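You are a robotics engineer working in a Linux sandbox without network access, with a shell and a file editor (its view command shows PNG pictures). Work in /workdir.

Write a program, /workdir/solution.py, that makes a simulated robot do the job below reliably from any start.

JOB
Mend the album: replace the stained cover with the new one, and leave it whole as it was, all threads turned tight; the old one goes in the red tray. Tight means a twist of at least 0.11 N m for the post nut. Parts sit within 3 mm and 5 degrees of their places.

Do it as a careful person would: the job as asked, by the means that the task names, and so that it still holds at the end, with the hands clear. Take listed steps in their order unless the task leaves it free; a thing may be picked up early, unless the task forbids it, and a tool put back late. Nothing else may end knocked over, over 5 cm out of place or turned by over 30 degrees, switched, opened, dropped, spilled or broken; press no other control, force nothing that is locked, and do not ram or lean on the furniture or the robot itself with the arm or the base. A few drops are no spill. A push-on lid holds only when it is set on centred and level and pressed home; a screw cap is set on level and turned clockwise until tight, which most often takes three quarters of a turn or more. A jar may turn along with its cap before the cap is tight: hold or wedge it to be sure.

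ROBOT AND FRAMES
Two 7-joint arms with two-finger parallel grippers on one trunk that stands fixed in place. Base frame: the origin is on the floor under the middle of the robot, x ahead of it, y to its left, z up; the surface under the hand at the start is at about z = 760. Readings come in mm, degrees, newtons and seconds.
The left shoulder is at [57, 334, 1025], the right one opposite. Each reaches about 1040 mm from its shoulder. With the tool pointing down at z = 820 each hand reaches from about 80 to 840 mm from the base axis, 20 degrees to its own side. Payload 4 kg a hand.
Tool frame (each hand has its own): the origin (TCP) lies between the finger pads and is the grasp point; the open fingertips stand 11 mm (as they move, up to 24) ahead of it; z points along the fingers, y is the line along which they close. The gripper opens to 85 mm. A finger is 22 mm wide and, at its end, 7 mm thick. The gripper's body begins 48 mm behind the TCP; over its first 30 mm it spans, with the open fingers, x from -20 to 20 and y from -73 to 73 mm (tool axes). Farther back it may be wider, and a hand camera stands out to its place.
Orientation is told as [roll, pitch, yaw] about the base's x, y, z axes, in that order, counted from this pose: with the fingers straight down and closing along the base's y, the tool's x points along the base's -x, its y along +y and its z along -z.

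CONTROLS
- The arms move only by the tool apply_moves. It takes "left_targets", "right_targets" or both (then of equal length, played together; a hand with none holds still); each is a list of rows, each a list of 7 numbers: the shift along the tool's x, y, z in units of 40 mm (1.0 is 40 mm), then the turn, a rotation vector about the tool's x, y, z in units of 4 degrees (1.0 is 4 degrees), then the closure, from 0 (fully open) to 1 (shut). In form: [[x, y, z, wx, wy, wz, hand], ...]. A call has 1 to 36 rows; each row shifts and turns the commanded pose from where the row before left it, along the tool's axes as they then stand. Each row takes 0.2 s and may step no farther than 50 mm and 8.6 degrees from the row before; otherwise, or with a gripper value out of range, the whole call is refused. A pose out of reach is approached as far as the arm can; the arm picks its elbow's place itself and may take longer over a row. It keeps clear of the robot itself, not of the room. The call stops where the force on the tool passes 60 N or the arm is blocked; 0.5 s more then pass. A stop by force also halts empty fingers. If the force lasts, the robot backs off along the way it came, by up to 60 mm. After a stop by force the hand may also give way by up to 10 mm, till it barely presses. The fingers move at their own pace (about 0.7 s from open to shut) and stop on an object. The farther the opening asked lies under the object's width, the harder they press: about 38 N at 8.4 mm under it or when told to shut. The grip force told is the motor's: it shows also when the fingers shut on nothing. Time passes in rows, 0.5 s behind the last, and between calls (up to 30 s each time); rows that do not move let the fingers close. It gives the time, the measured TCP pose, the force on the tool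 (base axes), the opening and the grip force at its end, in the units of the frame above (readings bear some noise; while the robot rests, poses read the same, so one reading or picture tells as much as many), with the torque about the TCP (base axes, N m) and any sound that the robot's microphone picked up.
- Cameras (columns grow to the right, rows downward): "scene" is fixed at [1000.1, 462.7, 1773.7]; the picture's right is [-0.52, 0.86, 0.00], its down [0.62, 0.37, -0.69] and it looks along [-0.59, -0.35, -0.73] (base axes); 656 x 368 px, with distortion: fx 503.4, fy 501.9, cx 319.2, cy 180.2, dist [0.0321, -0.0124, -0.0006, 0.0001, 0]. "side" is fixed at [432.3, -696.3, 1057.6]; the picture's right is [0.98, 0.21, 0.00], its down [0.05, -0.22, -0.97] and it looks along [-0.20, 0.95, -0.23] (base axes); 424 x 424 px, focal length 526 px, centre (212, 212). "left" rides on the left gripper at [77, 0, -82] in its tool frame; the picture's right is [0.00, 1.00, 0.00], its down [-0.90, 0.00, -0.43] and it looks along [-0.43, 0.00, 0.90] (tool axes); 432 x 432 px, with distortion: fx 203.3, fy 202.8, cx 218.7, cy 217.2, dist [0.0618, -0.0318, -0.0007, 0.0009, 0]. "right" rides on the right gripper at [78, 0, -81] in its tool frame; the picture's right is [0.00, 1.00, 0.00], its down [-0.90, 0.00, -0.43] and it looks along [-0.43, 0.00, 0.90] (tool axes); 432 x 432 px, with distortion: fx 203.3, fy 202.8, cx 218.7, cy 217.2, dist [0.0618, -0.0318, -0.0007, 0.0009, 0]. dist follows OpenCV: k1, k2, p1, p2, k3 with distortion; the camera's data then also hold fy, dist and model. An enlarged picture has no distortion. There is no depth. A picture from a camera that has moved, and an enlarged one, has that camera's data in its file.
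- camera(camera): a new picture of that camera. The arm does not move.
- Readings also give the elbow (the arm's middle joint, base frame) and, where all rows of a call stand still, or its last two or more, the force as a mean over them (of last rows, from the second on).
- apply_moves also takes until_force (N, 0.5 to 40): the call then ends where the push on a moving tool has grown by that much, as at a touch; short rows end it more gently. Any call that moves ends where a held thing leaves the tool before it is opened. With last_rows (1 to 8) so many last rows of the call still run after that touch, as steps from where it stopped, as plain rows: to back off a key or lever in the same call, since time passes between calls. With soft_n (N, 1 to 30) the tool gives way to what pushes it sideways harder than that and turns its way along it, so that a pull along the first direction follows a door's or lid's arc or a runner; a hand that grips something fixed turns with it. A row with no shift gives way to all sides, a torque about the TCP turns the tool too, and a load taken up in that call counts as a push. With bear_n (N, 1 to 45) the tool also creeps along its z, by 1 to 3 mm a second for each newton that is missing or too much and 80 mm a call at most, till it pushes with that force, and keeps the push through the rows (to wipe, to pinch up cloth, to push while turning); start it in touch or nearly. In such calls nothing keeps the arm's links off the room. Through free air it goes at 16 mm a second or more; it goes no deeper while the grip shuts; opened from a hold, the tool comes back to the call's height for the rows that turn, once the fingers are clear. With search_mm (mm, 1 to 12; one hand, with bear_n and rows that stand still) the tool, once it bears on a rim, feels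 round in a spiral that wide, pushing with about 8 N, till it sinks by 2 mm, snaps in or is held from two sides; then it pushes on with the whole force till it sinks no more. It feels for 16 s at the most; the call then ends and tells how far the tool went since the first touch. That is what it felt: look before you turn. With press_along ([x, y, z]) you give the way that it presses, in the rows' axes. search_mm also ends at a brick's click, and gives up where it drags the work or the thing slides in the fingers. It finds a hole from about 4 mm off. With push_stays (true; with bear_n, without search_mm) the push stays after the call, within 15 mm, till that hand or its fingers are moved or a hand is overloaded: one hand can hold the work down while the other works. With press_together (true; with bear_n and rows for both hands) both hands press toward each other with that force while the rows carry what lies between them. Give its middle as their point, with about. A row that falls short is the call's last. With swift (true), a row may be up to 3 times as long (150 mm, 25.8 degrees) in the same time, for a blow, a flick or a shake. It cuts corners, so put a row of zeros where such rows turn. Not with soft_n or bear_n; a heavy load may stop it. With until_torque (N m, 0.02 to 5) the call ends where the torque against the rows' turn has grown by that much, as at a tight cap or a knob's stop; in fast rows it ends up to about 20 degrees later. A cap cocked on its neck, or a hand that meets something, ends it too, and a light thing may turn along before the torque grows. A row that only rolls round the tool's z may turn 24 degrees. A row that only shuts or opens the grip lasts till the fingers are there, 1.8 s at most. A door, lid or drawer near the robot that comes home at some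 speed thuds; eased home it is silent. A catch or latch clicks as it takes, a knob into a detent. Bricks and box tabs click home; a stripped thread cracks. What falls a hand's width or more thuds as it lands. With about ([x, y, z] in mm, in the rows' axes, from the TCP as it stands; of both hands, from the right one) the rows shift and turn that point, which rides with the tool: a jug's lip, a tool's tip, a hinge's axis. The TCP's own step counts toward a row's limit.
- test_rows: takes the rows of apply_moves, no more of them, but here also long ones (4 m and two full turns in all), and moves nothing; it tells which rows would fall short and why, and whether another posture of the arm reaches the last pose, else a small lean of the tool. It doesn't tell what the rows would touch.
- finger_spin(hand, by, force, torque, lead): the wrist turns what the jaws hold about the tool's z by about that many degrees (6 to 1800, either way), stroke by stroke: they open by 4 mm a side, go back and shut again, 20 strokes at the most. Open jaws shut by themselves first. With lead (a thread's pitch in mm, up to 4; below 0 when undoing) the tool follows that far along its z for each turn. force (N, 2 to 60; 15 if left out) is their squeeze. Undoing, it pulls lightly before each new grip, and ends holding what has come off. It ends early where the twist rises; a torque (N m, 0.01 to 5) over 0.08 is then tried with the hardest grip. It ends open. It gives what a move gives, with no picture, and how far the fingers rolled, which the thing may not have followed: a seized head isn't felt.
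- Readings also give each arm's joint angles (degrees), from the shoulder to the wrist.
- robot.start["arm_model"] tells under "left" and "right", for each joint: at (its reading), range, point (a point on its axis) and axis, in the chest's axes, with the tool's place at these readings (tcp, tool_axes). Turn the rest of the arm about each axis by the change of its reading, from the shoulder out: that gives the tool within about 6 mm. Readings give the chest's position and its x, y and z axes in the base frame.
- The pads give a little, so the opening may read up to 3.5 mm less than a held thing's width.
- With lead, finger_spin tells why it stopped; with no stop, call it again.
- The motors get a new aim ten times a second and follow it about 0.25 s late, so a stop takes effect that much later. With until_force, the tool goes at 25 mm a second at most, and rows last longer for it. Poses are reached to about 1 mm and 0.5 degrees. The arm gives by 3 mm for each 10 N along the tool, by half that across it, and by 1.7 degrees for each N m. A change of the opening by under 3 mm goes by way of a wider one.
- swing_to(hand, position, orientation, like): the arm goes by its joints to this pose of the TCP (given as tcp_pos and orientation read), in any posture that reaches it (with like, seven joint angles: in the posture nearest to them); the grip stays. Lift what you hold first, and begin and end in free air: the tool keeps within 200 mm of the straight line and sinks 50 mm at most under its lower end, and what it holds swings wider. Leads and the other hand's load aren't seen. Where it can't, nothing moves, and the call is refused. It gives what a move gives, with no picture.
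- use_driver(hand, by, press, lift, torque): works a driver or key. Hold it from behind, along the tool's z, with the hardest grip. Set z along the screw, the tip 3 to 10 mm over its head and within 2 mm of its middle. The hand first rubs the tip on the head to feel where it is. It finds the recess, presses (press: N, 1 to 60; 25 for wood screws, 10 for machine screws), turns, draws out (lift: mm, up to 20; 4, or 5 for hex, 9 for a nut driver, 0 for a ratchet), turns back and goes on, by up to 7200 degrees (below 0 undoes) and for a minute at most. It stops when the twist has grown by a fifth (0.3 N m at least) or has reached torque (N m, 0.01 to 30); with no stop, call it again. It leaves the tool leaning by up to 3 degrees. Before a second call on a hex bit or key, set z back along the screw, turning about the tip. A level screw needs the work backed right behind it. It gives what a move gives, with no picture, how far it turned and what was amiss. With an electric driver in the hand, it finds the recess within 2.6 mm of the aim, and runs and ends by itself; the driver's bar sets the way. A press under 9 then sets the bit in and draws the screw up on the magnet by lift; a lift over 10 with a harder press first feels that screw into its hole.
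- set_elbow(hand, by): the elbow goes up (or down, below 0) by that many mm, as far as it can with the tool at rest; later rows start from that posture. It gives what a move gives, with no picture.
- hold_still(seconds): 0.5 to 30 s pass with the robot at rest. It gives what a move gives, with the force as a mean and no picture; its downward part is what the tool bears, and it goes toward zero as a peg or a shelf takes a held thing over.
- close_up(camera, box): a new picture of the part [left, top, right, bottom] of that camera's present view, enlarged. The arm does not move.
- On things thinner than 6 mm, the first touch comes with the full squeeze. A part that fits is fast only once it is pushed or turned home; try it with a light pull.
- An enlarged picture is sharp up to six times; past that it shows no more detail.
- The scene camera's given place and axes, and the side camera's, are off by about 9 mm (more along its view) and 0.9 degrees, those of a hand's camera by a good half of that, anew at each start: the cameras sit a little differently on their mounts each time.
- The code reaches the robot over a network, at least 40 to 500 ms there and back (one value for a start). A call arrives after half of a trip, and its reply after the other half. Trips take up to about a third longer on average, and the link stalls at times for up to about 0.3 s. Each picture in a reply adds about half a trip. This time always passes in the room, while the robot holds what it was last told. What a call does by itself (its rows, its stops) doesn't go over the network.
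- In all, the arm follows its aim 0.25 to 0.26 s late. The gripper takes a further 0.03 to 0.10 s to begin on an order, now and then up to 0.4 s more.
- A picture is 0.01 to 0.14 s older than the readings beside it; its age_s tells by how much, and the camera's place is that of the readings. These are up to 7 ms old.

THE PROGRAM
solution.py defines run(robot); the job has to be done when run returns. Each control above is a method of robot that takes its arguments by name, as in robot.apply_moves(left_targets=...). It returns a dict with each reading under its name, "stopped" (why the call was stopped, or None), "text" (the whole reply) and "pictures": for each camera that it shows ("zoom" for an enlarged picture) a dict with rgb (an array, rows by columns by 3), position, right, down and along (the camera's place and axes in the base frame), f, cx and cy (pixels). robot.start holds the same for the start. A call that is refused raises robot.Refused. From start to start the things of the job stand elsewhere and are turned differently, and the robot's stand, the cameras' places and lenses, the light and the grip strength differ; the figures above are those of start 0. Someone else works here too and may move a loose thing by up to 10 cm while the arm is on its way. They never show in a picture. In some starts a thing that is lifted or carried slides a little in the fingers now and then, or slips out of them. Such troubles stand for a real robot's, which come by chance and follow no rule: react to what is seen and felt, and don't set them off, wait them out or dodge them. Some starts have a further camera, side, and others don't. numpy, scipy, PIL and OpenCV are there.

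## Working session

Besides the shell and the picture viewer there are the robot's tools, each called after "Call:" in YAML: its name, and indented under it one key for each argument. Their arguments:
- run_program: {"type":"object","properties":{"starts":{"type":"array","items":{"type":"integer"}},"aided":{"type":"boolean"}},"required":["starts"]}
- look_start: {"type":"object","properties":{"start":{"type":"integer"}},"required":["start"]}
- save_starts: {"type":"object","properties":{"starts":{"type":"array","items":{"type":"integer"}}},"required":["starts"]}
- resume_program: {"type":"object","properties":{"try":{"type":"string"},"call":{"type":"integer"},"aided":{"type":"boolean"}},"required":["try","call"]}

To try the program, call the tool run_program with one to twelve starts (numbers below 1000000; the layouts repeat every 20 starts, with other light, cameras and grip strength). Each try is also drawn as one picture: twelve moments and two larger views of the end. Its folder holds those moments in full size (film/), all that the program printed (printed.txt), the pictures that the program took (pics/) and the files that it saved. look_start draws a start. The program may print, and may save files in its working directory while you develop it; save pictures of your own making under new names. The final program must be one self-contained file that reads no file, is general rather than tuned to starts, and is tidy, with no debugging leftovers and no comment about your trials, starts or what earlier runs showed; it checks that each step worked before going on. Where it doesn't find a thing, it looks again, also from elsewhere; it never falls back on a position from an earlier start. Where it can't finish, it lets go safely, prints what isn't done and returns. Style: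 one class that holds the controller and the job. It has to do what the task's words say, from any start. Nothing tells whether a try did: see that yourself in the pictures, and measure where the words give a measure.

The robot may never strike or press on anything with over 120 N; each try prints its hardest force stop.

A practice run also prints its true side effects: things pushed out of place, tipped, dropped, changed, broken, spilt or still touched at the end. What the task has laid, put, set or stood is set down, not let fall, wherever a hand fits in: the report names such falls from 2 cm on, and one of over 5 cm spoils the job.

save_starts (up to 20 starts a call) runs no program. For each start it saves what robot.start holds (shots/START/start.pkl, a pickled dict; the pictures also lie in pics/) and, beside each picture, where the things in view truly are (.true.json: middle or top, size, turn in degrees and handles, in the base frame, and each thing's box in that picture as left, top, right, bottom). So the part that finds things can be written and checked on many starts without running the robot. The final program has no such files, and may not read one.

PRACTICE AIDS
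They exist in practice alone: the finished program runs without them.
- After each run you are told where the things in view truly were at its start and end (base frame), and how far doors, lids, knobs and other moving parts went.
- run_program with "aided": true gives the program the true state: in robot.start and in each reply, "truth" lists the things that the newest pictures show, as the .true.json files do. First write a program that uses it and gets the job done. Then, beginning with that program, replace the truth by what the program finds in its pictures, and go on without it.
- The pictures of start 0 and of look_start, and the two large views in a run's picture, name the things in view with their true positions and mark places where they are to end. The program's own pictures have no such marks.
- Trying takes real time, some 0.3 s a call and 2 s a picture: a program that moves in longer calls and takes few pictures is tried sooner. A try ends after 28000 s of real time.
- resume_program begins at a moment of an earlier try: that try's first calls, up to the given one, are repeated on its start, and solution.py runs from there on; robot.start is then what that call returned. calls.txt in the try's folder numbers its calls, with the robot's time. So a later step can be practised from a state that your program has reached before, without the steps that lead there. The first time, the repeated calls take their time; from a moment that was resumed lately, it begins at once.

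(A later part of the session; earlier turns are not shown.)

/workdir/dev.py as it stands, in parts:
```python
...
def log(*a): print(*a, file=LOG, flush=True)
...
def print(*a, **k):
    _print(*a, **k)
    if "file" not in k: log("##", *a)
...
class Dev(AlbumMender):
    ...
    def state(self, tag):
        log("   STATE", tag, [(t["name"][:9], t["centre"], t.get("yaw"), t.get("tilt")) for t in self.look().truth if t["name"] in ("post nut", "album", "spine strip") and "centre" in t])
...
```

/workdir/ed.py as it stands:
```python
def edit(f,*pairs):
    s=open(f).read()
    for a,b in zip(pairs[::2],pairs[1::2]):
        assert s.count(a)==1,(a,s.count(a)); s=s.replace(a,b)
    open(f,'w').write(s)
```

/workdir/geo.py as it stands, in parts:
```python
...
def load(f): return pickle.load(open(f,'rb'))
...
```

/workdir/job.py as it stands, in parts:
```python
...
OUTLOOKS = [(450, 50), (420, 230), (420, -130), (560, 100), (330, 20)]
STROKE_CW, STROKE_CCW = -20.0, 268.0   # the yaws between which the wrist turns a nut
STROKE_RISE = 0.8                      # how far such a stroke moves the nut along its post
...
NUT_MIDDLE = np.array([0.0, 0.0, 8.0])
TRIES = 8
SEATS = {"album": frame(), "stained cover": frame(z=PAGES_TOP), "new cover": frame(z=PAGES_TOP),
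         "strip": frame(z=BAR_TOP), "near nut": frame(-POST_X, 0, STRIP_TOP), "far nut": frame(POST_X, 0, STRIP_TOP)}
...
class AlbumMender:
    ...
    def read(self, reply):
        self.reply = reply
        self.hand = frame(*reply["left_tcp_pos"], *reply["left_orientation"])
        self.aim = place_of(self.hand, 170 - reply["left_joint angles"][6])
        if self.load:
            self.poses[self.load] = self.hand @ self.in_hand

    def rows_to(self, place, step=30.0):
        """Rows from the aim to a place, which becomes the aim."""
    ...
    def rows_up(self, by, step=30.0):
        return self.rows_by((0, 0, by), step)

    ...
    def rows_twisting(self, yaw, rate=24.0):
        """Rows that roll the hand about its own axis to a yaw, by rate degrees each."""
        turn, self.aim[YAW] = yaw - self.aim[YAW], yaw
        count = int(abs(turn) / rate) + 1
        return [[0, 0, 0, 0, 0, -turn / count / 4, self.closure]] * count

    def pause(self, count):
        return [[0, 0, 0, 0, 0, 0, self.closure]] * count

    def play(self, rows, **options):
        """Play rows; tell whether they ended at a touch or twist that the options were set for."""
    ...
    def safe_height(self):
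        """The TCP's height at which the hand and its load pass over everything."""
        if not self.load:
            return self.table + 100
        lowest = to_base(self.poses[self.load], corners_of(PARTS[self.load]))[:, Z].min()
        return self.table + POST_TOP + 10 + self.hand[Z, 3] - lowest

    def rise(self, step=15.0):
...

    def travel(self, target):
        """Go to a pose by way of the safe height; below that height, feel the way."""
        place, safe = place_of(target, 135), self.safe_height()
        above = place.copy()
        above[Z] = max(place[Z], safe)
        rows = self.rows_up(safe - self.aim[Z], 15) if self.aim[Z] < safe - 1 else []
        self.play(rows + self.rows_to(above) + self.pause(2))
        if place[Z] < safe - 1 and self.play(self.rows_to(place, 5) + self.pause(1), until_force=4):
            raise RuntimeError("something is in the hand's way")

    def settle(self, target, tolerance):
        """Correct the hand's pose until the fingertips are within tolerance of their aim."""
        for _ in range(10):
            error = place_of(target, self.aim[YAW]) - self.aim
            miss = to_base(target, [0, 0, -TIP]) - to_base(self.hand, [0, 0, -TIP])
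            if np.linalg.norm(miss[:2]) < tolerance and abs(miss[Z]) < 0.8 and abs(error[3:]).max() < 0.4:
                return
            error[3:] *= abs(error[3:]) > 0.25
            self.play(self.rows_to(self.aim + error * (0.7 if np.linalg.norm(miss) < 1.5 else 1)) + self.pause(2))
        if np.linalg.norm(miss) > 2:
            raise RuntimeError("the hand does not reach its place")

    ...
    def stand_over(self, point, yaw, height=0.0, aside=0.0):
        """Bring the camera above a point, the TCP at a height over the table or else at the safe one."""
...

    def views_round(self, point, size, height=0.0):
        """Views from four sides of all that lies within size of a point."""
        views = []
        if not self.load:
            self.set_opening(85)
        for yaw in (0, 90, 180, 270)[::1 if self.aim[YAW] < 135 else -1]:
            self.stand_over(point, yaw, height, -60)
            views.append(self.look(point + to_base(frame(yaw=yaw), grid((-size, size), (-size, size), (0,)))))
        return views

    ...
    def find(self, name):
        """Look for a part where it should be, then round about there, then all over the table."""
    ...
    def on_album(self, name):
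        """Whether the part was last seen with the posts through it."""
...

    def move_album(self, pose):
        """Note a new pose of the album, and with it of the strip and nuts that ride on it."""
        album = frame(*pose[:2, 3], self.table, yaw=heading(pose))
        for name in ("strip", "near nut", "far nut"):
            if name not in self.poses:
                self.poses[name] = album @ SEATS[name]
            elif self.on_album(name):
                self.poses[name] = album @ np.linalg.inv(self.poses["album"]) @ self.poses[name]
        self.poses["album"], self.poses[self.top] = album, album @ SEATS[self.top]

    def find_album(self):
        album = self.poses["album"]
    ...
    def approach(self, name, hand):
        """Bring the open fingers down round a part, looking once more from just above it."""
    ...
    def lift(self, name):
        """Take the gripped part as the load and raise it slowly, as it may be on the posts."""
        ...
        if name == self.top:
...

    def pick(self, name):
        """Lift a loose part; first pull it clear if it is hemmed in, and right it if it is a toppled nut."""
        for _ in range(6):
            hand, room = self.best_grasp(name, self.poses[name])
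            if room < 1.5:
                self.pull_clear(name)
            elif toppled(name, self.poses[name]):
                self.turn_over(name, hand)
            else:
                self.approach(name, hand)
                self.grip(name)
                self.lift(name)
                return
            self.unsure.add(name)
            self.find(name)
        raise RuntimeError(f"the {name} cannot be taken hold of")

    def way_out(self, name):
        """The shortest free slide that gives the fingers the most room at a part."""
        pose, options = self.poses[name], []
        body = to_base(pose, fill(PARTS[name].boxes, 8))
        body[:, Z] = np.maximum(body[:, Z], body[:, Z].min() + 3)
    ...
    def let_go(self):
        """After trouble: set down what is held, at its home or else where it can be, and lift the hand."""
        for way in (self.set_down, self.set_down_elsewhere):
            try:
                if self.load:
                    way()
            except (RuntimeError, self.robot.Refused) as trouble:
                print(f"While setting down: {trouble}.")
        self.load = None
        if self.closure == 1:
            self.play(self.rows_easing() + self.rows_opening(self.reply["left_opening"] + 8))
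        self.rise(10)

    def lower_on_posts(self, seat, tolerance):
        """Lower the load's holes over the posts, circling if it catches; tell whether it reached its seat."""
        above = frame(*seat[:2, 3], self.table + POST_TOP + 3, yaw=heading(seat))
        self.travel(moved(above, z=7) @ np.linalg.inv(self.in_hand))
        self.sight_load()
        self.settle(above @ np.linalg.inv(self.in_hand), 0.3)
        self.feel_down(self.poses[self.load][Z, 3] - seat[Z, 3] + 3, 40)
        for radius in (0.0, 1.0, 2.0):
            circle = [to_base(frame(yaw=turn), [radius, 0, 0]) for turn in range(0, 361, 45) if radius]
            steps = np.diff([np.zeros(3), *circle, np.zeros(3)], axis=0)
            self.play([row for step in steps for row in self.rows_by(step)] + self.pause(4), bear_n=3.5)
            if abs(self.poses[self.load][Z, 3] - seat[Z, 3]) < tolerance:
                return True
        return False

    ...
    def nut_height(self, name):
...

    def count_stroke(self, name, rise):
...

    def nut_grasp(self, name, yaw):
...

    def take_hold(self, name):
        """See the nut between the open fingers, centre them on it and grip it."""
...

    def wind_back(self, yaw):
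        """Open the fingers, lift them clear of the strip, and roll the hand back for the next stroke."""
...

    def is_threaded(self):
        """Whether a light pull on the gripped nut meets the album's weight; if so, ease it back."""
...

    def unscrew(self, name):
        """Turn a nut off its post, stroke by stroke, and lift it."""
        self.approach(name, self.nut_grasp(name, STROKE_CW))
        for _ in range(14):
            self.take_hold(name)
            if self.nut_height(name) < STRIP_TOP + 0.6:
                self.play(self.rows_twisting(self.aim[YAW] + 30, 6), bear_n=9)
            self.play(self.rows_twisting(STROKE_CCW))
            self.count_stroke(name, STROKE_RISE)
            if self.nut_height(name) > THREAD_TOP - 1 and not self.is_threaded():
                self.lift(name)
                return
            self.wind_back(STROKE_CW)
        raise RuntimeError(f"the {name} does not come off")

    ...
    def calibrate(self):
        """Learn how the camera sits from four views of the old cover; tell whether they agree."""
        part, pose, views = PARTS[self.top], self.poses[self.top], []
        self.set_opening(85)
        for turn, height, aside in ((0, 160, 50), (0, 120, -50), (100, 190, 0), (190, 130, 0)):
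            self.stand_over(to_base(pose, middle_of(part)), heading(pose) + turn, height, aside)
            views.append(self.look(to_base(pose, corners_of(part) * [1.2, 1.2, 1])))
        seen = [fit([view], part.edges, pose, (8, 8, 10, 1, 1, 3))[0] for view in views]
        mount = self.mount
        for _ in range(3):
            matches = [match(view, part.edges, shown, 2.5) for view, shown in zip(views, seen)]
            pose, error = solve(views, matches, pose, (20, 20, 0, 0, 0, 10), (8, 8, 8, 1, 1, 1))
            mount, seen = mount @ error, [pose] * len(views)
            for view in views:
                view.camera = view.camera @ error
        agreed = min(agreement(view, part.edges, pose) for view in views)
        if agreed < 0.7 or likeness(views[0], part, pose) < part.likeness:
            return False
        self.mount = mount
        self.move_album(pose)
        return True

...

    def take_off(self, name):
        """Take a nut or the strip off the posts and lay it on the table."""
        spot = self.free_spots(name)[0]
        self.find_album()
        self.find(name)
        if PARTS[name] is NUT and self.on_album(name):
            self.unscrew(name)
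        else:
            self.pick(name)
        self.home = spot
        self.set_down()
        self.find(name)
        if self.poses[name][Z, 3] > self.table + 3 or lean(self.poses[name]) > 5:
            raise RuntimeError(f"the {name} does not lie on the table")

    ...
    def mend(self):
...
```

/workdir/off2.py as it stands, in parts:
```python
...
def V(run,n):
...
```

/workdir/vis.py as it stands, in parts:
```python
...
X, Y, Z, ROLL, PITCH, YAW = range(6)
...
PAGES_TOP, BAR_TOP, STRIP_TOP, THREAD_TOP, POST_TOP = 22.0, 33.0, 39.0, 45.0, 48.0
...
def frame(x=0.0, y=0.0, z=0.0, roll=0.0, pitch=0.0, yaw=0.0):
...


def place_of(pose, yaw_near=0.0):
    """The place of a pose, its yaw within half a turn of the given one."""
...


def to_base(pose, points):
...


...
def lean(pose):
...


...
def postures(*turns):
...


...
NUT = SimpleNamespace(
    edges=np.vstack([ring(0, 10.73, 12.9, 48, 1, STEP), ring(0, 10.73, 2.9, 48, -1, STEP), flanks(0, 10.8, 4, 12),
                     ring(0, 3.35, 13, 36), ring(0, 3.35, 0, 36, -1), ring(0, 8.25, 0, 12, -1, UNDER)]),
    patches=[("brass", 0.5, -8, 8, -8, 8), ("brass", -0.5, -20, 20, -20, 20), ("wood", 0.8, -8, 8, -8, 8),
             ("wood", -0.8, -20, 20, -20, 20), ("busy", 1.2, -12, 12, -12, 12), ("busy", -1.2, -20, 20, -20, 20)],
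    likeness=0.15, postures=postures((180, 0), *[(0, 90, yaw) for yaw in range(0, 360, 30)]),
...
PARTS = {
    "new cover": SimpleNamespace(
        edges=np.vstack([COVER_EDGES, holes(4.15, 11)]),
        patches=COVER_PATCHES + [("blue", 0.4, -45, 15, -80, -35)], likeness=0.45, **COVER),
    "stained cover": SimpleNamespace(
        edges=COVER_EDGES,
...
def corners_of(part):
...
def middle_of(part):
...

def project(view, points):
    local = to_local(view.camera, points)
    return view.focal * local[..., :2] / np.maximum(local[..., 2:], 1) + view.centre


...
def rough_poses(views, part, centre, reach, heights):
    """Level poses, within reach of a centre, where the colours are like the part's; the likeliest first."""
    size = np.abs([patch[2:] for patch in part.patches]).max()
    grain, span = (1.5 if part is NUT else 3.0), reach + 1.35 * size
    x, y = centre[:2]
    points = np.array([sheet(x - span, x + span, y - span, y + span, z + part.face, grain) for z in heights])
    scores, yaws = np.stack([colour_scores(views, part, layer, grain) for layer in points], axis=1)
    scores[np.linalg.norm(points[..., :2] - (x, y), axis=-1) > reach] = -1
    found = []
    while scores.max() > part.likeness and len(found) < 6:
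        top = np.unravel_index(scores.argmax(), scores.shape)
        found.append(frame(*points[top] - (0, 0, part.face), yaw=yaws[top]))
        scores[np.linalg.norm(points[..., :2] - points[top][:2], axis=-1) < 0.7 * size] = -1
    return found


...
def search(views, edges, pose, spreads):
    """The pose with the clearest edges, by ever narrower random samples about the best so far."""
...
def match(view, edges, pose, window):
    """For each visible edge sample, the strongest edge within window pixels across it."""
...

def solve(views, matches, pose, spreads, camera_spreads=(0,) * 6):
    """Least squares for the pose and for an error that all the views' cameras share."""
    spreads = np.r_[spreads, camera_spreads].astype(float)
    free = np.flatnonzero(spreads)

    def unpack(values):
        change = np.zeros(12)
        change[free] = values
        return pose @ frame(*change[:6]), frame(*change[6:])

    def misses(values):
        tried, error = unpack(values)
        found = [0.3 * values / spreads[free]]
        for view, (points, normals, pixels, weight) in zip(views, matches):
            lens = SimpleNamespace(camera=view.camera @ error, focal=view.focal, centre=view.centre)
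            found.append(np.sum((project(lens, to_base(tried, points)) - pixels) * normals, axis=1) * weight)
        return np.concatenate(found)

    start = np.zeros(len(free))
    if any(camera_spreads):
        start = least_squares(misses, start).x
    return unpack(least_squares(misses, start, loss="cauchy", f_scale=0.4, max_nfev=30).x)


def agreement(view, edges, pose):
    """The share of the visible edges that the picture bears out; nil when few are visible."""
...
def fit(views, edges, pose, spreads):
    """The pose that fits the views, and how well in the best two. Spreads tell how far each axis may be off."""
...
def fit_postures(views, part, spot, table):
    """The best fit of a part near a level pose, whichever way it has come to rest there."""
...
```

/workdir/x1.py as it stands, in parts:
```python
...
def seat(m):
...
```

View /workdir/t.png

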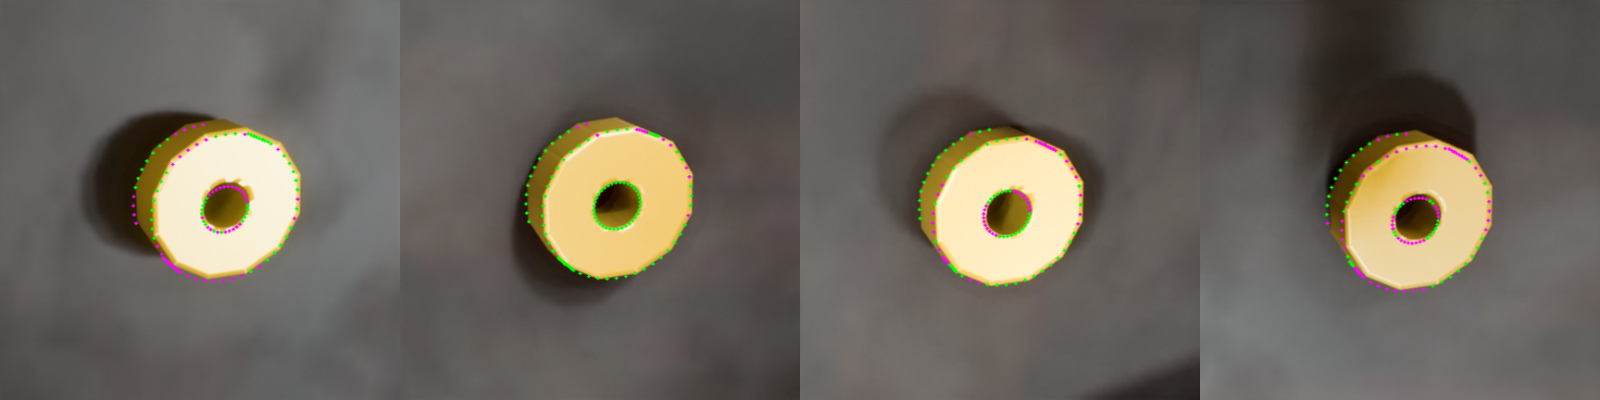

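```bash
cd /workdir && python - <<'E'
from ed import edit
edit('vis.py',
'''def project(view, points):
''','''def corrected(view, error):
    """The same view with its camera moved by an error of its mount."""
    return SimpleNamespace(**{**vars(view), "camera": view.camera @ error})


def project(view, points):
''',
'''            lens = SimpleNamespace(camera=view.camera @ error, focal=view.focal, centre=view.centre)
            found.append(np.sum((project(lens, to_base(tried, points)) - pixels) * normals, axis=1) * weight)
''','''            miss = project(corrected(view, error), to_base(tried, points)) - pixels
            found.append(np.sum(miss * normals, axis=1) * weight)
''',
'def solve(views, matches, pose, spreads, camera_spreads=(0,) * 6):','def solve(views, matches, pose, spreads, camera_spreads):',
'''    found = []
    for start in (pose, search(views, edges, pose, spreads)):
        for window in (4.0, 3.0, 2.0):
            start, _ = solve(views, [match(view, edges, start, window) for view in views], start, spreads)
        found.append((start, np.mean(sorted(agreement(view, edges, start) for view in views)[-2:])))
''','''    found, slack = [], np.multiply((0.5, 0.5, 0, 0, 0, 0), len(views) > 2)
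    for start in (pose, search(views, edges, pose, spreads)):
        seen = views
        for window in (4.0, 3.0, 2.0):
            start, error = solve(seen, [match(view, edges, start, window) for view in seen], start, spreads, slack)
            seen = [corrected(view, error) for view in seen]
        found.append((start, np.mean(sorted(agreement(view, edges, start) for view in seen)[-2:])))
''')
edit('job.py',
'''            mount, seen = mount @ error, [pose] * len(views)
            for view in views:
                view.camera = view.camera @ error
''','''            mount, seen, views = mount @ error, [pose] * len(views), [corrected(view, error) for view in views]
''')
E
cat > t2.py <<'E'
from off2 import *
import re
M=frame(*middle_of(NUT))
for r in (7,3,4,8,11):
  for l in open(f'runs/019_start{r}/log.txt'):
    m=re.search(r'fit v\[(\d+, [\d, ]+)\] near nut q=([\d.]+) \[(.*?)\]',l)
    if not m: continue
    vs=[V(f'019_start{r}',int(n)) for n in m[1].split(',')]; p=frame(*map(float,m[3].split())); mid=to_base(p,middle_of(NUT))
    spot=frame(mid[0]+1,mid[1]-1,mid[2]-6.5); t=time.time()
    qs=[fit(vs,NUT.edges,spot@M@k@np.linalg.inv(M),(4,4,4,7,7,0))[1] for k in NUT.postures[:2]]
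    p2,q=fit_postures(vs,NUT,spot,760); print(r,m[1],m[2],'lean %.0f'%lean(p),'-> %.2f lean %.0f'%(q,lean(p2)),np.round(qs,2),to_base(p2,middle_of(NUT))-mid,'%.0fs'%(time.time()-t))
E
python t2.py; awk '/v\[.*65\]/{f=1} f' runs/019_start8/log.txt | head -16 | sed -E "s/ +/ /g" | cut -c1-150
```

```text
7 34, 35, 36, 37 0.72 lean 2 -> 0.96 lean 0 [0.97 0.73] [0.02 0.14 0.62] 9s
7 38, 39, 40, 41 0.46 lean 92 -> 0.48 lean 92 [0.37 0.33] [ 1.01 -4.02 -8.94] 24s
7 42, 43, 44, 45 0.47 lean 80 -> 0.53 lean 83 [0.38 0.38] [ 1.57 -6.53  2.48] 26s
3 39, 40, 41, 42 0.96 lean 90 -> 0.96 lean 90 [0.47 0.48] [-0.03  0.02  1.59] 14s
3 48, 49, 50, 51 0.91 lean 0 -> 0.90 lean 0 [0.89 0.65] [-0.05  0.01  0.27] 27s
3 59, 60, 61, 62 0.91 lean 0 -> 0.91 lean 0 [0.92 0.74] [-0.07 -0.02  0.25] 7s
3 70, 71, 72, 73 0.90 lean 0 -> 0.96 lean 0 [0.97 0.79] [ 0.   -0.03  1.03] 7s
3 81, 82, 83, 84 0.91 lean 0 -> 0.94 lean 0 [0.94 0.65] [-0.11  0.06  0.33] 7s
3 92, 93, 94, 95 0.89 lean 0 -> 0.96 lean 0 [0.96 0.65] [-0.12  0.01  0.71] 6s
3 103, 104, 105, 106 0.92 lean 0 -> 0.95 lean 0 [0.96 0.73] [ 0.01 -0.    0.46] 7s
3 114, 115, 116, 117 0.89 lean 0 -> 0.90 lean 0 [0.92 0.73] [-0.07  0.04  0.58] 6s
3 125, 126, 127, 128 0.85 lean 0 -> 0.97 lean 0 [0.97 0.65] [ 0.   -0.09  1.37] 7s
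4 39, 40, 41, 42 0.83 lean 90 -> 0.98 lean 90 [0.43 0.51] [ 0.1  -0.06  1.1 ] 13s
4 48, 49, 50, 51 0.91 lean 0 -> 0.99 lean 0 [0.99 0.66] [ 0.12 -0.14  1.68] 9s
8 40, 41, 42, 43 0.90 lean 0 -> 0.95 lean 0 [0.94 0.76] [0.02 0.01 0.75] 9s
8 56, 57, 58, 59 0.84 lean 180 -> 0.94 lean 180 [0.74 0.94] [0.01 0.04 0.83] 8s
8 65, 66, 67, 68 0.87 lean 180 -> 0.91 lean 180 [0.75 0.91] [-0.03  0.04  0.85] 7s
8 74, 75, 76, 77 0.97 lean 90 -> 0.96 lean 90 [0.39 0.43] [0.03 0.05 1.44] 11s
8 83, 84, 85, 86 0.97 lean 0 -> 0.97 lean 0 [0.98 0.74] [-0.02  0.03  0.68] 9s
11 40, 41, 42, 43 0.93 lean 0 -> 0.97 lean 0 [0.96 0.71] [ 0.04 -0.01  1.07] 10s
11 56, 57, 58, 59 0.91 lean 180 -> 0.92 lean 180 [0.72 0.92] [-0.04 -0.07  1.04] 8s
11 65, 66, 67, 68 0.90 lean 91 -> 0.92 lean 91 [0.36 0.44] [-0.01 -0.02  1.66] 23s
11 76, 77, 78, 79 0.86 lean 90 -> 0.90 lean 90 [0.39 0.49] [-0.02 -0.07  1.26] 11s
11 85, 86, 87, 88 0.94 lean 0 -> 0.99 lean 0 [0.99 0.71] [ 0.04 -0.01  1.21] 9s
```

```bash
cd /workdir && grep -n "v\[65" runs/019_start8/log.txt | cut -c1-10; awk '/v\[65/{f=1} f' runs/019_start8/log.txt | head -19 | sed -E "s/ +/ /g" | cut -c1-150; python - <<'E'
import pickle
for n in range(69,78):
    d=pickle.load(open(f'/workdir/runs/019_start8/v{n:03d}.pkl','rb')); print(n,[(t['centre'],t['tilt']) for t in d['truth'] if t['name']=='post nut' and 'centre' in t])
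import glob
for f in sorted(glob.glob('/workdir/shots/*/start.pkl')):
    d=pickle.load(open(f,'rb')); print([int(x) for x in d['left_joint angles']][4:],end=' ')
E
```

```text
128:      
 fit v[65, 66, 67, 68] near nut q=0.87 [495.4 173.4 772.6 179.8 0. 0. ] moved [ 1.1 -0.5 12.7 179.8 0. 0. ] err [-0.6 0.4 0.1] yaw 46.0 tilt 180 lean 
 examine -> True
 best_grasp ['near nut'] t=513.0
 clearance 4.0 [492.3 164.9 786.3 0. -40. 69.9]
 turn_over ['near nut'] t=513.0
## The near nut has toppled; turning it over.
 free_spots ['near nut'] t=513.0
 spot [419.6 -40. 759.9 0. -0. 90. ]
 play t=544.5 14 {'until_force': 4} [487.6 155. 799.6 0.2 -39.9 69.6] F[-0.7, 0.2, 1.1] T0.0 op 28.9 
 settle 0.8 n=3 [-0.16, 0.29, 0.77, -0.3, -0.1, -0.22]
 play t=550.0 6 {'until_force': 2.5} [493.3 165.2 785.7 0.3 -39.9 70.1] F[-0.4, -0.3, -0.6] T0.01 op 28.9 
 set_down [] t=553.9
 play t=562.8 3 {'until_force': 4} [408.6 -60.5 838.9 -0.1 55.3 244.4] F[-0.1, 0.3, 0.4] T0.01 op 20.7 
 settle 1.5 n=0 [0.49, 0.65, 0.1, 0.1, -0.3, -0.28]
 play t=566.6 18 {'until_force': 2.5} [409.2 -61.1 782.8 -0.1 55.3 244.4] F[-0.8, -0.1, 0.7] T0.0 op 20.7 es on the row's line, as far along as the to
 examine ['near nut'] t=569.9
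 fit v[74, 75, 76, 77] near nut q=0.97 [ 412.1 -46.2 770.1 175.1 89.6 -120.9] moved [ -3.6 -6.3 10.2 175.1 89.6 -120.9] err [-0. -0.3 0.1] yaw 175.1 t
 examine -> True
 best_grasp ['near nut'] t=598.5
69 [([496.0, 173.0, 766.0], 180), ([458.0, 107.0, 805.0], 0)]
70 [([415.0, -40.0, 770.0], 90), ([458.0, 107.0, 805.0], 0)]
71 [([415.0, -40.0, 770.0], 90), ([458.0, 107.0, 805.0], 0)]
72 [([415.0, -40.0, 770.0], 90), ([458.0, 107.0, 805.0], 0)]
73 [([415.0, -40.0, 770.0], 90), ([458.0, 107.0, 805.0], 0)]
74 [([415.0, -40.0, 770.0], 90), ([458.0, 107.0, 805.0], 0)]
75 [([415.0, -40.0, 770.0], 90), ([458.0, 107.0, 805.0], 0)]
76 [([415.0, -40.0, 770.0], 90), ([458.0, 107.0, 805.0], 0)]
77 [([415.0, -40.0, 770.0], 90), ([458.0, 107.0, 805.0], 0)]
[24, 82, 149] [5, 81, 166] [39, 86, 140] [23, 90, 149] [-12, 75, -159] [-22, 75, -156] [7, 86, 152] [9, 76, 160] [7, 76, 161] [26, 77, 140] [14, 80, 151] [15, 81, 153] [34, 93, 142] [11, 77, 141] [-20, 83, -150] [13, 73, 154] [-35, 83, -142] [-14, 80, -153] [-25, 92, -150] [10, 81, 142] 
```

```bash
cd /workdir && python - <<'E'
from ed import edit
edit('job.py',
'''        lowest = to_base(self.poses[self.load], corners_of(PARTS[self.load]))[:, Z].min()
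        return self.table + POST_TOP + 10 + self.hand[Z, 3] - lowest
''','''        return self.table + POST_TOP + 10 - to_base(self.in_hand, corners_of(PARTS[self.load]))[:, Z].min()
''',
'''        """Go to a pose by way of the safe height; below that height, feel the way."""
''','''        """Go to a pose with the hand level at the safe height; below that height, feel the way."""
''',
'''        self.play(rows + self.rows_to(above) + self.pause(2))
''','''        self.play(rows + self.rows_to(self.aim * LEVEL) + self.rows_to(above * LEVEL)
                  + self.rows_to(above) + self.pause(1))
''',
'''TRIES = 8
''','''LEVEL = np.array([1, 1, 1, 0, 0, 1])   # takes the lean out of a place
EASY_JOINTS = [0, 40, -50, 90, 35, 80, 120]
TRIES = 8
''',
'''        for yaw in (0, 90, 180, 270)[::1 if self.aim[YAW] < 135 else -1]:
            self.stand_over(point, yaw, height, -60)
''','''        first = 0 if self.aim[YAW] < 135 else 180
        for yaw, aside in ((first, -60), (first, 60), (first + 90, 60), (first + 90, -60)):
            self.stand_over(point, yaw, height, aside)
''',
'''        self.rise(10)

''','''        self.rise(10)
        if self.reply["left_joint angles"][5] < 0:   # the wrist has flipped over
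            self.play(self.rows_up(150))
            self.read(self.robot.swing_to(hand="left", position=[*OUTLOOKS[0], self.table + 320],
                                          orientation=[0, 0, 0], like=EASY_JOINTS))

''',
'''    def unscrew(self, name):
        """Turn a nut off its post, stroke by stroke, and lift it."""
        self.approach(name, self.nut_grasp(name, STROKE_CW))
        for _ in range(14):
''','''    def barely_on(self, name):
        return self.nut_height(name) > THREAD_TOP - 1.2

    def unscrew(self, name):
        """Turn a nut off its post, stroke by stroke, and lift it."""
        self.approach(name, self.nut_grasp(name, STROKE_CCW if self.barely_on(name) else STROKE_CW))
        if self.barely_on(name):   # if caught in the thread's very end, it only comes off after a turn inward
            self.take_hold(name)
            if not self.is_threaded():
                self.lift(name)
                return
            self.play(self.rows_twisting(STROKE_CW, 8.2), bear_n=7, until_torque=0.2)
            self.count_stroke(name, -STROKE_RISE)
            self.wind_back(STROKE_CW)
        for _ in range(14):
''',
'''            if self.nut_height(name) > THREAD_TOP - 1 and not self.is_threaded():
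''','''            if self.barely_on(name) and not self.is_threaded():
''',
'''    def take_off(self, name):
''','''    def take_up(self, name):
        if PARTS[name] is NUT and self.on_album(name):
            self.unscrew(name)
        else:
            self.pick(name)

    def take_off(self, name):
''',
'''        self.find(name)
        if PARTS[name] is NUT and self.on_album(name):
            self.unscrew(name)
        else:
            self.pick(name)
        self.home = spot
''','''        self.find(name)
        self.take_up(name)
        self.home = spot
''',
'''        if self.on_album(name):
            self.approach(name, self.nut_grasp(name, STROKE_CCW))
        else:
            self.pick(name)
''','''        if self.on_album(name) and not self.barely_on(name):
            self.approach(name, self.nut_grasp(name, STROKE_CCW))
        else:
            self.take_up(name)
''')
E
grep -n "self.home" job.py
```

```text
69:        self.home = None             # ... and where it can be set down
398:        self.home, self.in_hand = self.poses[name].copy(), np.linalg.inv(self.hand) @ self.poses[name]
399:        if not toppled(name, self.home):
470:        self.home = self.roomiest(name, hands, NUT.width + 8)[0] @ self.in_hand
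477:        target = self.home @ np.linalg.inv(self.in_hand)
478:        above = moved(target, z=POST_TOP + 10 + self.table - to_base(self.home, corners_of(PARTS[name]))[:, Z].min())
491:            self.home = self.free_spots(self.load)[0]
699:        self.home = spot
718:            self.home = self.poses["tray"] @ IN_TRAY
720:            self.home = self.poses["tray"] @ IN_TRAY
```

```bash
cd /workdir && python - <<'E'
from ed import edit
edit('job.py',
'''    def take_up(self, name):
        if PARTS[name] is NUT and self.on_album(name):
            self.unscrew(name)
        else:
            self.pick(name)

''','',
'''        self.take_up(name)
        self.home = spot
''','''        if PARTS[name] is NUT and self.on_album(name):
            self.unscrew(name)
        else:
            self.pick(name)
        self.home = spot
''',
'''        if self.on_album(name) and not self.barely_on(name):
            self.approach(name, self.nut_grasp(name, STROKE_CCW))
        else:
            self.take_up(name)
''','''        if self.on_album(name) and self.barely_on(name):
            self.take_off(name)
        if self.on_album(name):
            self.approach(name, self.nut_grasp(name, STROKE_CCW))
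        else:
            self.pick(name)
''')
E
./lg 019_start1 69 88; ./lg 019_start1 139 151;  ./lg 019_start0 70 82; ./lg 019_start0 122 134
```

```text
 fit v[33] stained cover q=0.96 [518.2 80.6 781.9 7.1] err [0.5 -0. 0.4] yaw 0.1
 fit v[34] posts q=0.94 [476.9 76.1 759.8 -92. ] 
gauge_nut [near nut] t=314.1
 play t=317.6 4 {uforce: 4} [506.4 80.3 835.4 -0.2 -0. 268.2] F[-0.1, 0.2, 0.1] T-0.01 op 20.8 
 play t=319.4 7 {uforce: 2.5} [506.2 80. 827.2 -0.2 -0. 268.2] F[0.5, 0.8, 1.6] T0.02 op 20.8 
 play t=320.9 4 {bear_n: 3} [506.3 79.9 827.2 -0.2 -0. 268.2] F[-0.43, 0.13, 2.48] T0.0 op 20.8 
 in hand [1. 0. -28.4]
lower_on_posts [] t=320.9
 fit v[35] near nut q=0.90 [478.1 75.1 816. 0.3 -0.1 -92.3] err [1.1 -0.9 -1.5] yaw 125.7
 settle 0.3 n=7 [0.37, -0.13, -0.24, -0.38, 0.23, -0.14]
 play t=333.1 5 {uforce: 2.5} [476.8 78.6 834.4 0.2 -0. 268.3] F[0.2, 0.5, -0.1] T0.03 op 20.8 
 play t=334.8 5 {bear_n: 3.5} [476.9 78.4 834.4 0.2 -0.1 268.2] F[-0.83, 0.35, 3.31] T0.02 op 20.8 
 play t=338.2 14 {bear_n: 3.5} [477. 78.7 831.4 0.2 -0.1 268.2] F[-0.72, -0.14, 3.4] T0.0 op 20.8 
 play t=341.6 14 {bear_n: 3.5} [477. 78.1 831.3 0.1 -0.1 268.1] F[-0.89, -1.13, 3.09] T0.01 op 20.8 
 lower_on_posts -> False
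 play t=355.1 3 {uforce: 4} [477.4 75.2 850.2 0.1 0.2 -20.1] F[0.1, 0.2, 1.0] T0.0 op 29.1 
 fit v[36] near nut q=0.88 [476.9 77.5 804.8 -92. ] err [-0.1 0.5 0.3] yaw 126.0
 settle 0.8 n=1 [0.19, -0.02, -0.7, -0.1, -0.2, 0.1]
 play t=358.6 6 {uforce: 2.5} [476.1 78. 832.7 0.1 0.2 -20.1] F[1.5, 0.6, -0.4] T-0.02 op 29.1 
 STATE seated [(album, [524.0, 39.0, 784.0], -83.0, 0), (spine str, [519.0, 82.0, 796.0], -83.0, 0), (post nut, [477.0, 77.0, 811.0], 52.0, 0), (post 
 fit v[54] posts q=0.94 [478.3 79.5 759.8 -92. ] 
gauge_nut [near nut] t=482.4
 play t=485.8 4 {uforce: 4} [505.7 94.7 836.3 -0.3 0.2 268. ] F[-0.3, 0.1, 0.3] T0.01 op 20.9 
 play t=487.8 7 {uforce: 2.5} [505.7 95.8 825.8 -0.3 0.2 268. ] F[0.5, 0.0, 0.1] T0.02 op 20.9 
 play t=489.2 4 {bear_n: 3} [506.5 95.2 825.7 -0.3 0.2 268. ] F[-0.44, 0.37, 3.07] T0.0 op 20.9 
 in hand [-0.1 0. -26.9]
lower_on_posts [] t=489.2
 fit v[55] near nut q=0.95 [479.4 79.3 816.7 0. -0.2 -92. ] err [0.4 1.3 0.2] yaw -161.0 tilt 1
 settle 0.3 n=10 [1.19, -0.05, 0.18, 0.22, 0.07, 0.02]
 play t=505.4 5 {uforce: 2.5} [477.3 78. 831.9 -0.3 0.1 268. ] F[-0.2, 0.3, 0.6] T-0.06 op 20.9 
 play t=507.0 5 {bear_n: 3.5} [477.3 78. 831.9 -0.3 0.1 268. ] F[-0.59, 0.33, 2.86] T-0.02 op 20.9 
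 lower_on_posts -> True
 play t=520.4 3 {uforce: 4} [478.4 79.9 850.7 0. -0.1 -20.2] F[0.5, 0.6, -0.2] T0.02 op 28.8 
 fit v[34] posts q=0.94 [401.1 138. 759.9 -92. ] 
gauge_nut [near nut] t=303.3
 play t=306.1 3 {uforce: 4} [428.6 128.1 835.5 -0.2 -0.1 268.2] F[1.0, -0.4, -0.3] T0.0 op 21.2 
 play t=308.1 7 {uforce: 2.5} [428.6 127.4 827.2 -0.2 -0.1 268.1] F[-0.1, 0.9, 0.6] T-0.01 op 21.2 
 play t=309.4 4 {bear_n: 3} [428.6 127.5 827.2 -0.2 -0.1 268.2] F[-0.43, 0.32, 2.3] T0.01 op 21.2 
 in hand [0.4 0. -28.3]
lower_on_posts [] t=309.4
 fit v[35] near nut q=0.94 [400.9 138.2 816.5 0.2 0.2 -91.8] err [-0.1 1.2 0. ] yaw 160.2
 settle 0.3 n=10 [0.28, -0.42, 0.07, -0.05, 0.15, -0.04]
 play t=324.9 5 {uforce: 2.5} [401.5 138.4 833.3 0.2 -0.2 268.1] F[-0.2, -0.9, -0.2] T0.02 op 21.2 
 play t=326.4 5 {bear_n: 3.5} [401.5 138.4 833.3 0.2 -0.2 268. ] F[-0.79, 0.2, 3.06] T0.02 op 21.2 
 lower_on_posts -> True
 play t=331.9 3 {uforce: 4} [401. 138.3 851.5 -0.1 0.3 268. ] F[0.0, 0.5, 0.2] T-0.03 op 29.3 
 fit v[48] posts q=0.97 [399.8 138.7 759.9 -92. ] 
gauge_nut [near nut] t=424.1
 play t=427.1 4 {uforce: 4} [427.4 129. 836.3 268.3] F[0.1, -0.3, -0.2] T0.0 op 20.8 
 play t=428.9 7 {uforce: 2.5} [427.1 128.5 827.8 0.1 -0. 268.3] F[-0.1, -0.2, -0.1] T0.01 op 20.8 
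 play t=430.3 4 {bear_n: 3} [427. 128.4 827.7 0. 0.1 268.3] F[-0.53, 0.43, 2.95] T-0.01 op 20.8 
 in hand [-0.3 0. -28.8]
lower_on_posts [] t=430.3
 fit v[49] near nut q=0.91 [400.1 139.7 816.5 -0.4 -0.1 -92.2] err [0.1 0.7 -0. ] yaw -126.2
 settle 0.3 n=10 [0.08, 0.09, 0.88, -0.16, 0.22, 0.19]
 play t=445.6 5 {uforce: 2.5} [399.2 138.3 833.7 0.2 -0.2 267.8] F[0.1, -1.3, 0.0] T0.0 op 20.8 
 play t=447.2 5 {bear_n: 3.5} [399.2 138.3 833.7 0.2 -0.2 267.8] F[-0.41, 0.13, 3.06] T0.0 op 20.8 
 lower_on_posts -> True
 play t=460.2 3 {uforce: 4} [400.1 139.2 850.6 -0.1 -0. -20.3] F[-0.1, 0.2, 0.4] T0.03 op 29.3 
```

```bash
cd /workdir && python - <<'E'
from ed import edit
edit('job.py',
'''            if abs(self.poses[self.load][Z, 3] - seat[Z, 3]) < tolerance:
''','''            if -4 < self.poses[self.load][Z, 3] - seat[Z, 3] < tolerance:
''',
'''        for _ in range(10):
            error = place_of(target, self.aim[YAW]) - self.aim
''','''        for bound in np.linspace(tolerance, tolerance + 0.4, 10):
            error = place_of(target, self.aim[YAW]) - self.aim
''',
'np.linalg.norm(miss[:2]) < tolerance and','np.linalg.norm(miss[:2]) < bound and')
E
cat > x3.py <<'E'
def experiment(m, k):
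    m.chance = 0.4
    m.faults = [{"strip": 2}, {"stained cover": 1, "new cover": 1}, {"strip": 1, "new cover": 1}][k % 3]
    m.mend(); m.state("end")
E
cat vis.py job.py dev.py x3.py > solution.py; python -c "import solution"; rm -f log.txt
```

```text
(no output)
```

Call:
run_program:
  starts: [108,109,110,111,112,113,114,115,116,117,118,119]
  aided: true

```text
start 108: the program ran to its end; ended at 2431 s after 953 calls; force stops 0; side effects: blank board was pushed out of place; cover board was pushed out of place; eraser was pushed out of place; picture: runs/021_start108/film.png
truly, at the start (base frame, mm): album middle [419.0, 64.0, 784.0], turned -92.0 degrees; new cover middle [375.0, 227.0, 777.0], turned -118.0 degrees; spine strip middle [420.0, 107.0, 796.0], turned -92.0 degrees; post nut middle [378.0, 109.0, 805.0], turned -92.0 degrees; post nut middle [462.0, 105.0, 805.0], turned -92.0 degrees; stained cover middle [419.0, 64.0, 787.0], turned -92.0 degrees; red tray top [377.0, -170.0, 764.0], turned -90.0 degrees; cover board middle [615.0, 170.0, 761.0], turned -87.0 degrees; red tray middle [377.0, -170.0, 771.0], turned -90.0 degrees; bone folder middle [725.0, 238.0, 763.0], turned -82.0 degrees; blank board middle [615.0, -80.0, 761.0], turned 2.0 degrees; blank board middle [620.0, 20.0, 761.0], turned -3.0 degrees; eraser middle [730.0, 110.0, 766.0], turned -70.0 degrees
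truly, at the end (base frame, mm): album middle [572.0, 84.0, 784.0], turned -107.0 degrees; new cover middle [375.0, 227.0, 777.0], turned -118.0 degrees; spine strip middle [585.0, 126.0, 796.0], turned -107.0 degrees; post nut middle [488.0, 161.0, 766.0], turned -126.0 degrees; post nut middle [512.0, 205.0, 766.0], turned -156.0 degrees; stained cover middle [573.0, 85.0, 787.0], turned -107.0 degrees; red tray top [377.0, -170.0, 764.0], turned -90.0 degrees; blank board middle [615.0, -80.0, 761.0], turned 2.0 degrees; red tray middle [377.0, -170.0, 771.0], turned -90.0 degrees; blank board middle [704.0, 0.0, 761.0], turned -17.0 degrees; cover board middle [676.0, 187.0, 761.0], turned -57.0 degrees; red thread middle [618.0, -601.0, 763.0]; eraser middle [753.0, 113.0, 766.0], turned -104.0 degrees; red thread tail middle [608.0, -621.0, 763.0]; pencil middle [766.0, -62.0, 765.0], turned 75.0 degrees
truly, parts that move: lamp switch turns from -12 (shut) to 12 (open) degrees: 12 at the start, 12 to 12 on the way, 12 at the end
ng it clear.
The fingers have no room at the strip; pulling it clear.
The fingers have no room at the strip; pulling it clear.
The fingers have no room at the strip; pulling it clear.
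Trouble: the strip cannot be taken hold of.
The stained cover is not where it was; looking for it.
The fingers have no room at the strip; pulling it clear.
The fingers have no room at the strip; pulling it clear.
The fingers have no room at the strip; pulling it clear.
The fingers have no room at the strip; pulling it clear.
The fingers have no room at the strip; pulling it clear.
The fingers have no room at the strip; pulling it clear.
Trouble: the strip cannot be taken hold of.
The stained cover is not where it was; looking for it.
The fingers have no room at the strip; pulling it clear.
The fingers have no room at the strip; pulling it clear.
The fingers have no room at the strip; pulling it clear.
The fingers have no room at the strip; pulling it clear.
The fingers have no room at the strip; pulling it clear.
The fingers have no room at the strip; pulling it clear.
Trouble: the strip cannot be taken hold of.
The fingers have no room at the strip; pulling it clear.
The fingers have no room at the strip; pulling it clear.
The fingers have no room at the strip; pulling it clear.
The fingers have no room at the strip; pulling it clear.
The fingers have no room at the strip; pulling it clear.
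The fingers have no room at the strip; pulling it clear.
Trouble: the strip cannot be taken hold of.
The fingers have no room at the strip; pulling it clear.
The fingers have no room at the strip; pulling it clear.
The fingers have no room at the strip; pulling it clear.
The fingers have no room at the strip; pulling it clear.
The fingers have no room at the strip; pulling it clear.
The fingers have no room at the strip; pulling it clear.
Trouble: the strip cannot be taken hold of.
The fingers have no room at the strip; pulling it clear.
The fingers have no room at the strip; pulling it clear.
The fingers have no room at the strip; pulling it clear.
The fingers have no room at the strip; pulling it clear.
The fingers have no room at the strip; pulling it clear.
The fingers have no room at the strip; pulling it clear.
Trouble: the strip cannot be taken hold of.
Not done: take off the strip; discard the stained cover; put on the new cover; put on the strip; screw on the near nut; screw on the far nut; check the stained cover; check the album.
robot time 2430.1 real 4703 views 265 calls 686

start 109: the program ran to its end; ended at 2296 s after 937 calls; force stops 0; side effects: none; picture: runs/021_start109/film.png
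truly, at the start (base frame, mm): album middle [500.0, -34.0, 784.0], turned -110.0 degrees; new cover middle [489.0, 159.0, 777.0], turned -91.0 degrees; spine strip middle [515.0, 6.0, 796.0], turned -110.0 degrees; post nut middle [475.0, 21.0, 805.0], turned -110.0 degrees; post nut middle [554.0, -8.0, 805.0], turned -110.0 degrees; stained cover middle [500.0, -34.0, 787.0], turned -110.0 degrees; red tray top [477.0, -220.0, 764.0], turned -90.0 degrees; red tray middle [477.0, -220.0, 771.0], turned -90.0 degrees; cover board middle [715.0, 120.0, 761.0], turned -87.0 degrees; bone folder middle [825.0, 188.0, 763.0], turned -82.0 degrees; blank board middle [720.0, -30.0, 761.0], turned -3.0 degrees; blank board middle [715.0, -130.0, 761.0], turned 2.0 degrees
truly, at the end (base frame, mm): album middle [429.0, 5.0, 784.0], turned -93.0 degrees; new cover middle [489.0, 159.0, 777.0], turned -91.0 degrees; spine strip middle [431.0, 48.0, 796.0], turned -93.0 degrees; post nut middle [511.0, 71.0, 766.0], turned -161.0 degrees; post nut middle [616.0, 49.0, 766.0], turned 158.0 degrees; stained cover middle [429.0, 5.0, 787.0], turned -93.0 degrees; red tray top [477.0, -220.0, 764.0], turned -90.0 degrees; red tray middle [477.0, -220.0, 771.0], turned -90.0 degrees; cover board middle [715.0, 120.0, 761.0], turned -87.0 degrees; blank board middle [720.0, -30.0, 761.0], turned -3.0 degrees; blank board middle [715.0, -130.0, 761.0], turned 2.0 degrees
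t clear.
The fingers have no room at the strip; pulling it clear.
The fingers have no room at the strip; pulling it clear.
The fingers have no room at the strip; pulling it clear.
The fingers have no room at the strip; pulling it clear.
The fingers have no room at the strip; pulling it clear.
Trouble: the strip cannot be taken hold of.
The fingers have no room at the strip; pulling it clear.
The fingers have no room at the strip; pulling it clear.
The fingers have no room at the strip; pulling it clear.
The fingers have no room at the strip; pulling it clear.
The fingers have no room at the strip; pulling it clear.
The fingers have no room at the strip; pulling it clear.
Trouble: the strip cannot be taken hold of.
The fingers have no room at the strip; pulling it clear.
The fingers have no room at the strip; pulling it clear.
The fingers have no room at the strip; pulling it clear.
The fingers have no room at the strip; pulling it clear.
The fingers have no room at the strip; pulling it clear.
The fingers have no room at the strip; pulling it clear.
Trouble: the strip cannot be taken hold of.
The fingers have no room at the strip; pulling it clear.
The fingers have no room at the strip; pulling it clear.
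The fingers have no room at the strip; pulling it clear.
The fingers have no room at the strip; pulling it clear.
The fingers have no room at the strip; pulling it clear.
The fingers have no room at the strip; pulling it clear.
Trouble: the strip cannot be taken hold of.
The fingers have no room at the strip; pulling it clear.
The fingers have no room at the strip; pulling it clear.
The fingers have no room at the strip; pulling it clear.
The fingers have no room at the strip; pulling it clear.
The fingers have no room at the strip; pulling it clear.
The fingers have no room at the strip; pulling it clear.
Trouble: the strip cannot be taken hold of.
The fingers have no room at the strip; pulling it clear.
The fingers have no room at the strip; pulling it clear.
The fingers have no room at the strip; pulling it clear.
The fingers have no room at the strip; pulling it clear.
The fingers have no room at the strip; pulling it clear.
The fingers have no room at the strip; pulling it clear.
Trouble: the strip cannot be taken hold of.
Not done: take off the strip; discard the stained cover; put on the new cover; put on the strip; screw on the near nut; screw on the far nut; check the stained cover; check the album.
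robot time 2295.9 real 4620 views 257 calls 678

start 110: the program ran to its end; ended at 670 s after 349 calls; force stops 0; side effects: none; picture: runs/021_start110/film.png
truly, at the start (base frame, mm): album middle [456.0, -15.0, 784.0], turned -73.0 degrees; new cover middle [494.0, 150.0, 777.0], turned -105.0 degrees; spine strip middle [444.0, 26.0, 796.0], turned -73.0 degrees; post nut middle [403.0, 13.0, 805.0], turned -73.0 degrees; post nut middle [484.0, 38.0, 805.0], turned -73.0 degrees; stained cover middle [456.0, -15.0, 787.0], turned -73.0 degrees; red tray top [427.0, -220.0, 764.0], turned -90.0 degrees; red tray middle [427.0, -220.0, 771.0], turned -90.0 degrees; cover board middle [665.0, 120.0, 761.0], turned -87.0 degrees; blank board middle [670.0, -30.0, 761.0], turned -3.0 degrees; blank board middle [665.0, -130.0, 761.0], turned 2.0 degrees; bone folder middle [775.0, 188.0, 763.0], turned -82.0 degrees
truly, at the end (base frame, mm): album middle [449.0, -26.0, 784.0], turned -63.0 degrees; new cover middle [448.0, -26.0, 787.0], turned -63.0 degrees; spine strip middle [438.0, 89.0, 763.0], turned -21.0 degrees; post nut middle [405.0, 77.0, 766.0], turned -96.0 degrees; post nut middle [358.0, 79.0, 766.0], turned 180.0 degrees; stained cover middle [426.0, -230.0, 769.0], turned -90.0 degrees; red tray top [427.0, -220.0, 764.0], turned -90.0 degrees; cover rest middle [494.0, 150.0, 766.0], turned -15.0 degrees; red tray middle [427.0, -220.0, 771.0], turned -90.0 degrees; cover board middle [665.0, 120.0, 761.0], turned -87.0 degrees; blank board middle [670.0, -30.0, 761.0], turned -3.0 degrees; blank board middle [665.0, -130.0, 761.0], turned 2.0 degrees; eraser middle [780.0, 60.0, 766.0], turned -70.0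 degrees
Trouble: INJECTED drop of the strip at [375. 180. 831.].
Trouble: the strip slipped out of the fingers.
The fingers have no room at the strip; pulling it clear.
Trouble: the strip is hemmed in.
The fingers have no room at the strip; pulling it clear.
Trouble: the strip is hemmed in.
The fingers have no room at the strip; pulling it clear.
Trouble: the strip is hemmed in.
The fingers have no room at the strip; pulling it clear.
Trouble: the strip is hemmed in.
The fingers have no room at the strip; pulling it clear.
Trouble: the strip is hemmed in.
The fingers have no room at the strip; pulling it clear.
Trouble: the strip is hemmed in.
Not done: put on the strip; screw on the near nut; screw on the far nut; check the stained cover; check the album.
robot time 669.8 real 1350 views 92 calls 255

start 111: the program ran to its end; ended at 1019 s after 420 calls; force stops 0; side effects: album cover old was dropped, not set down; picture: runs/021_start111/film.png
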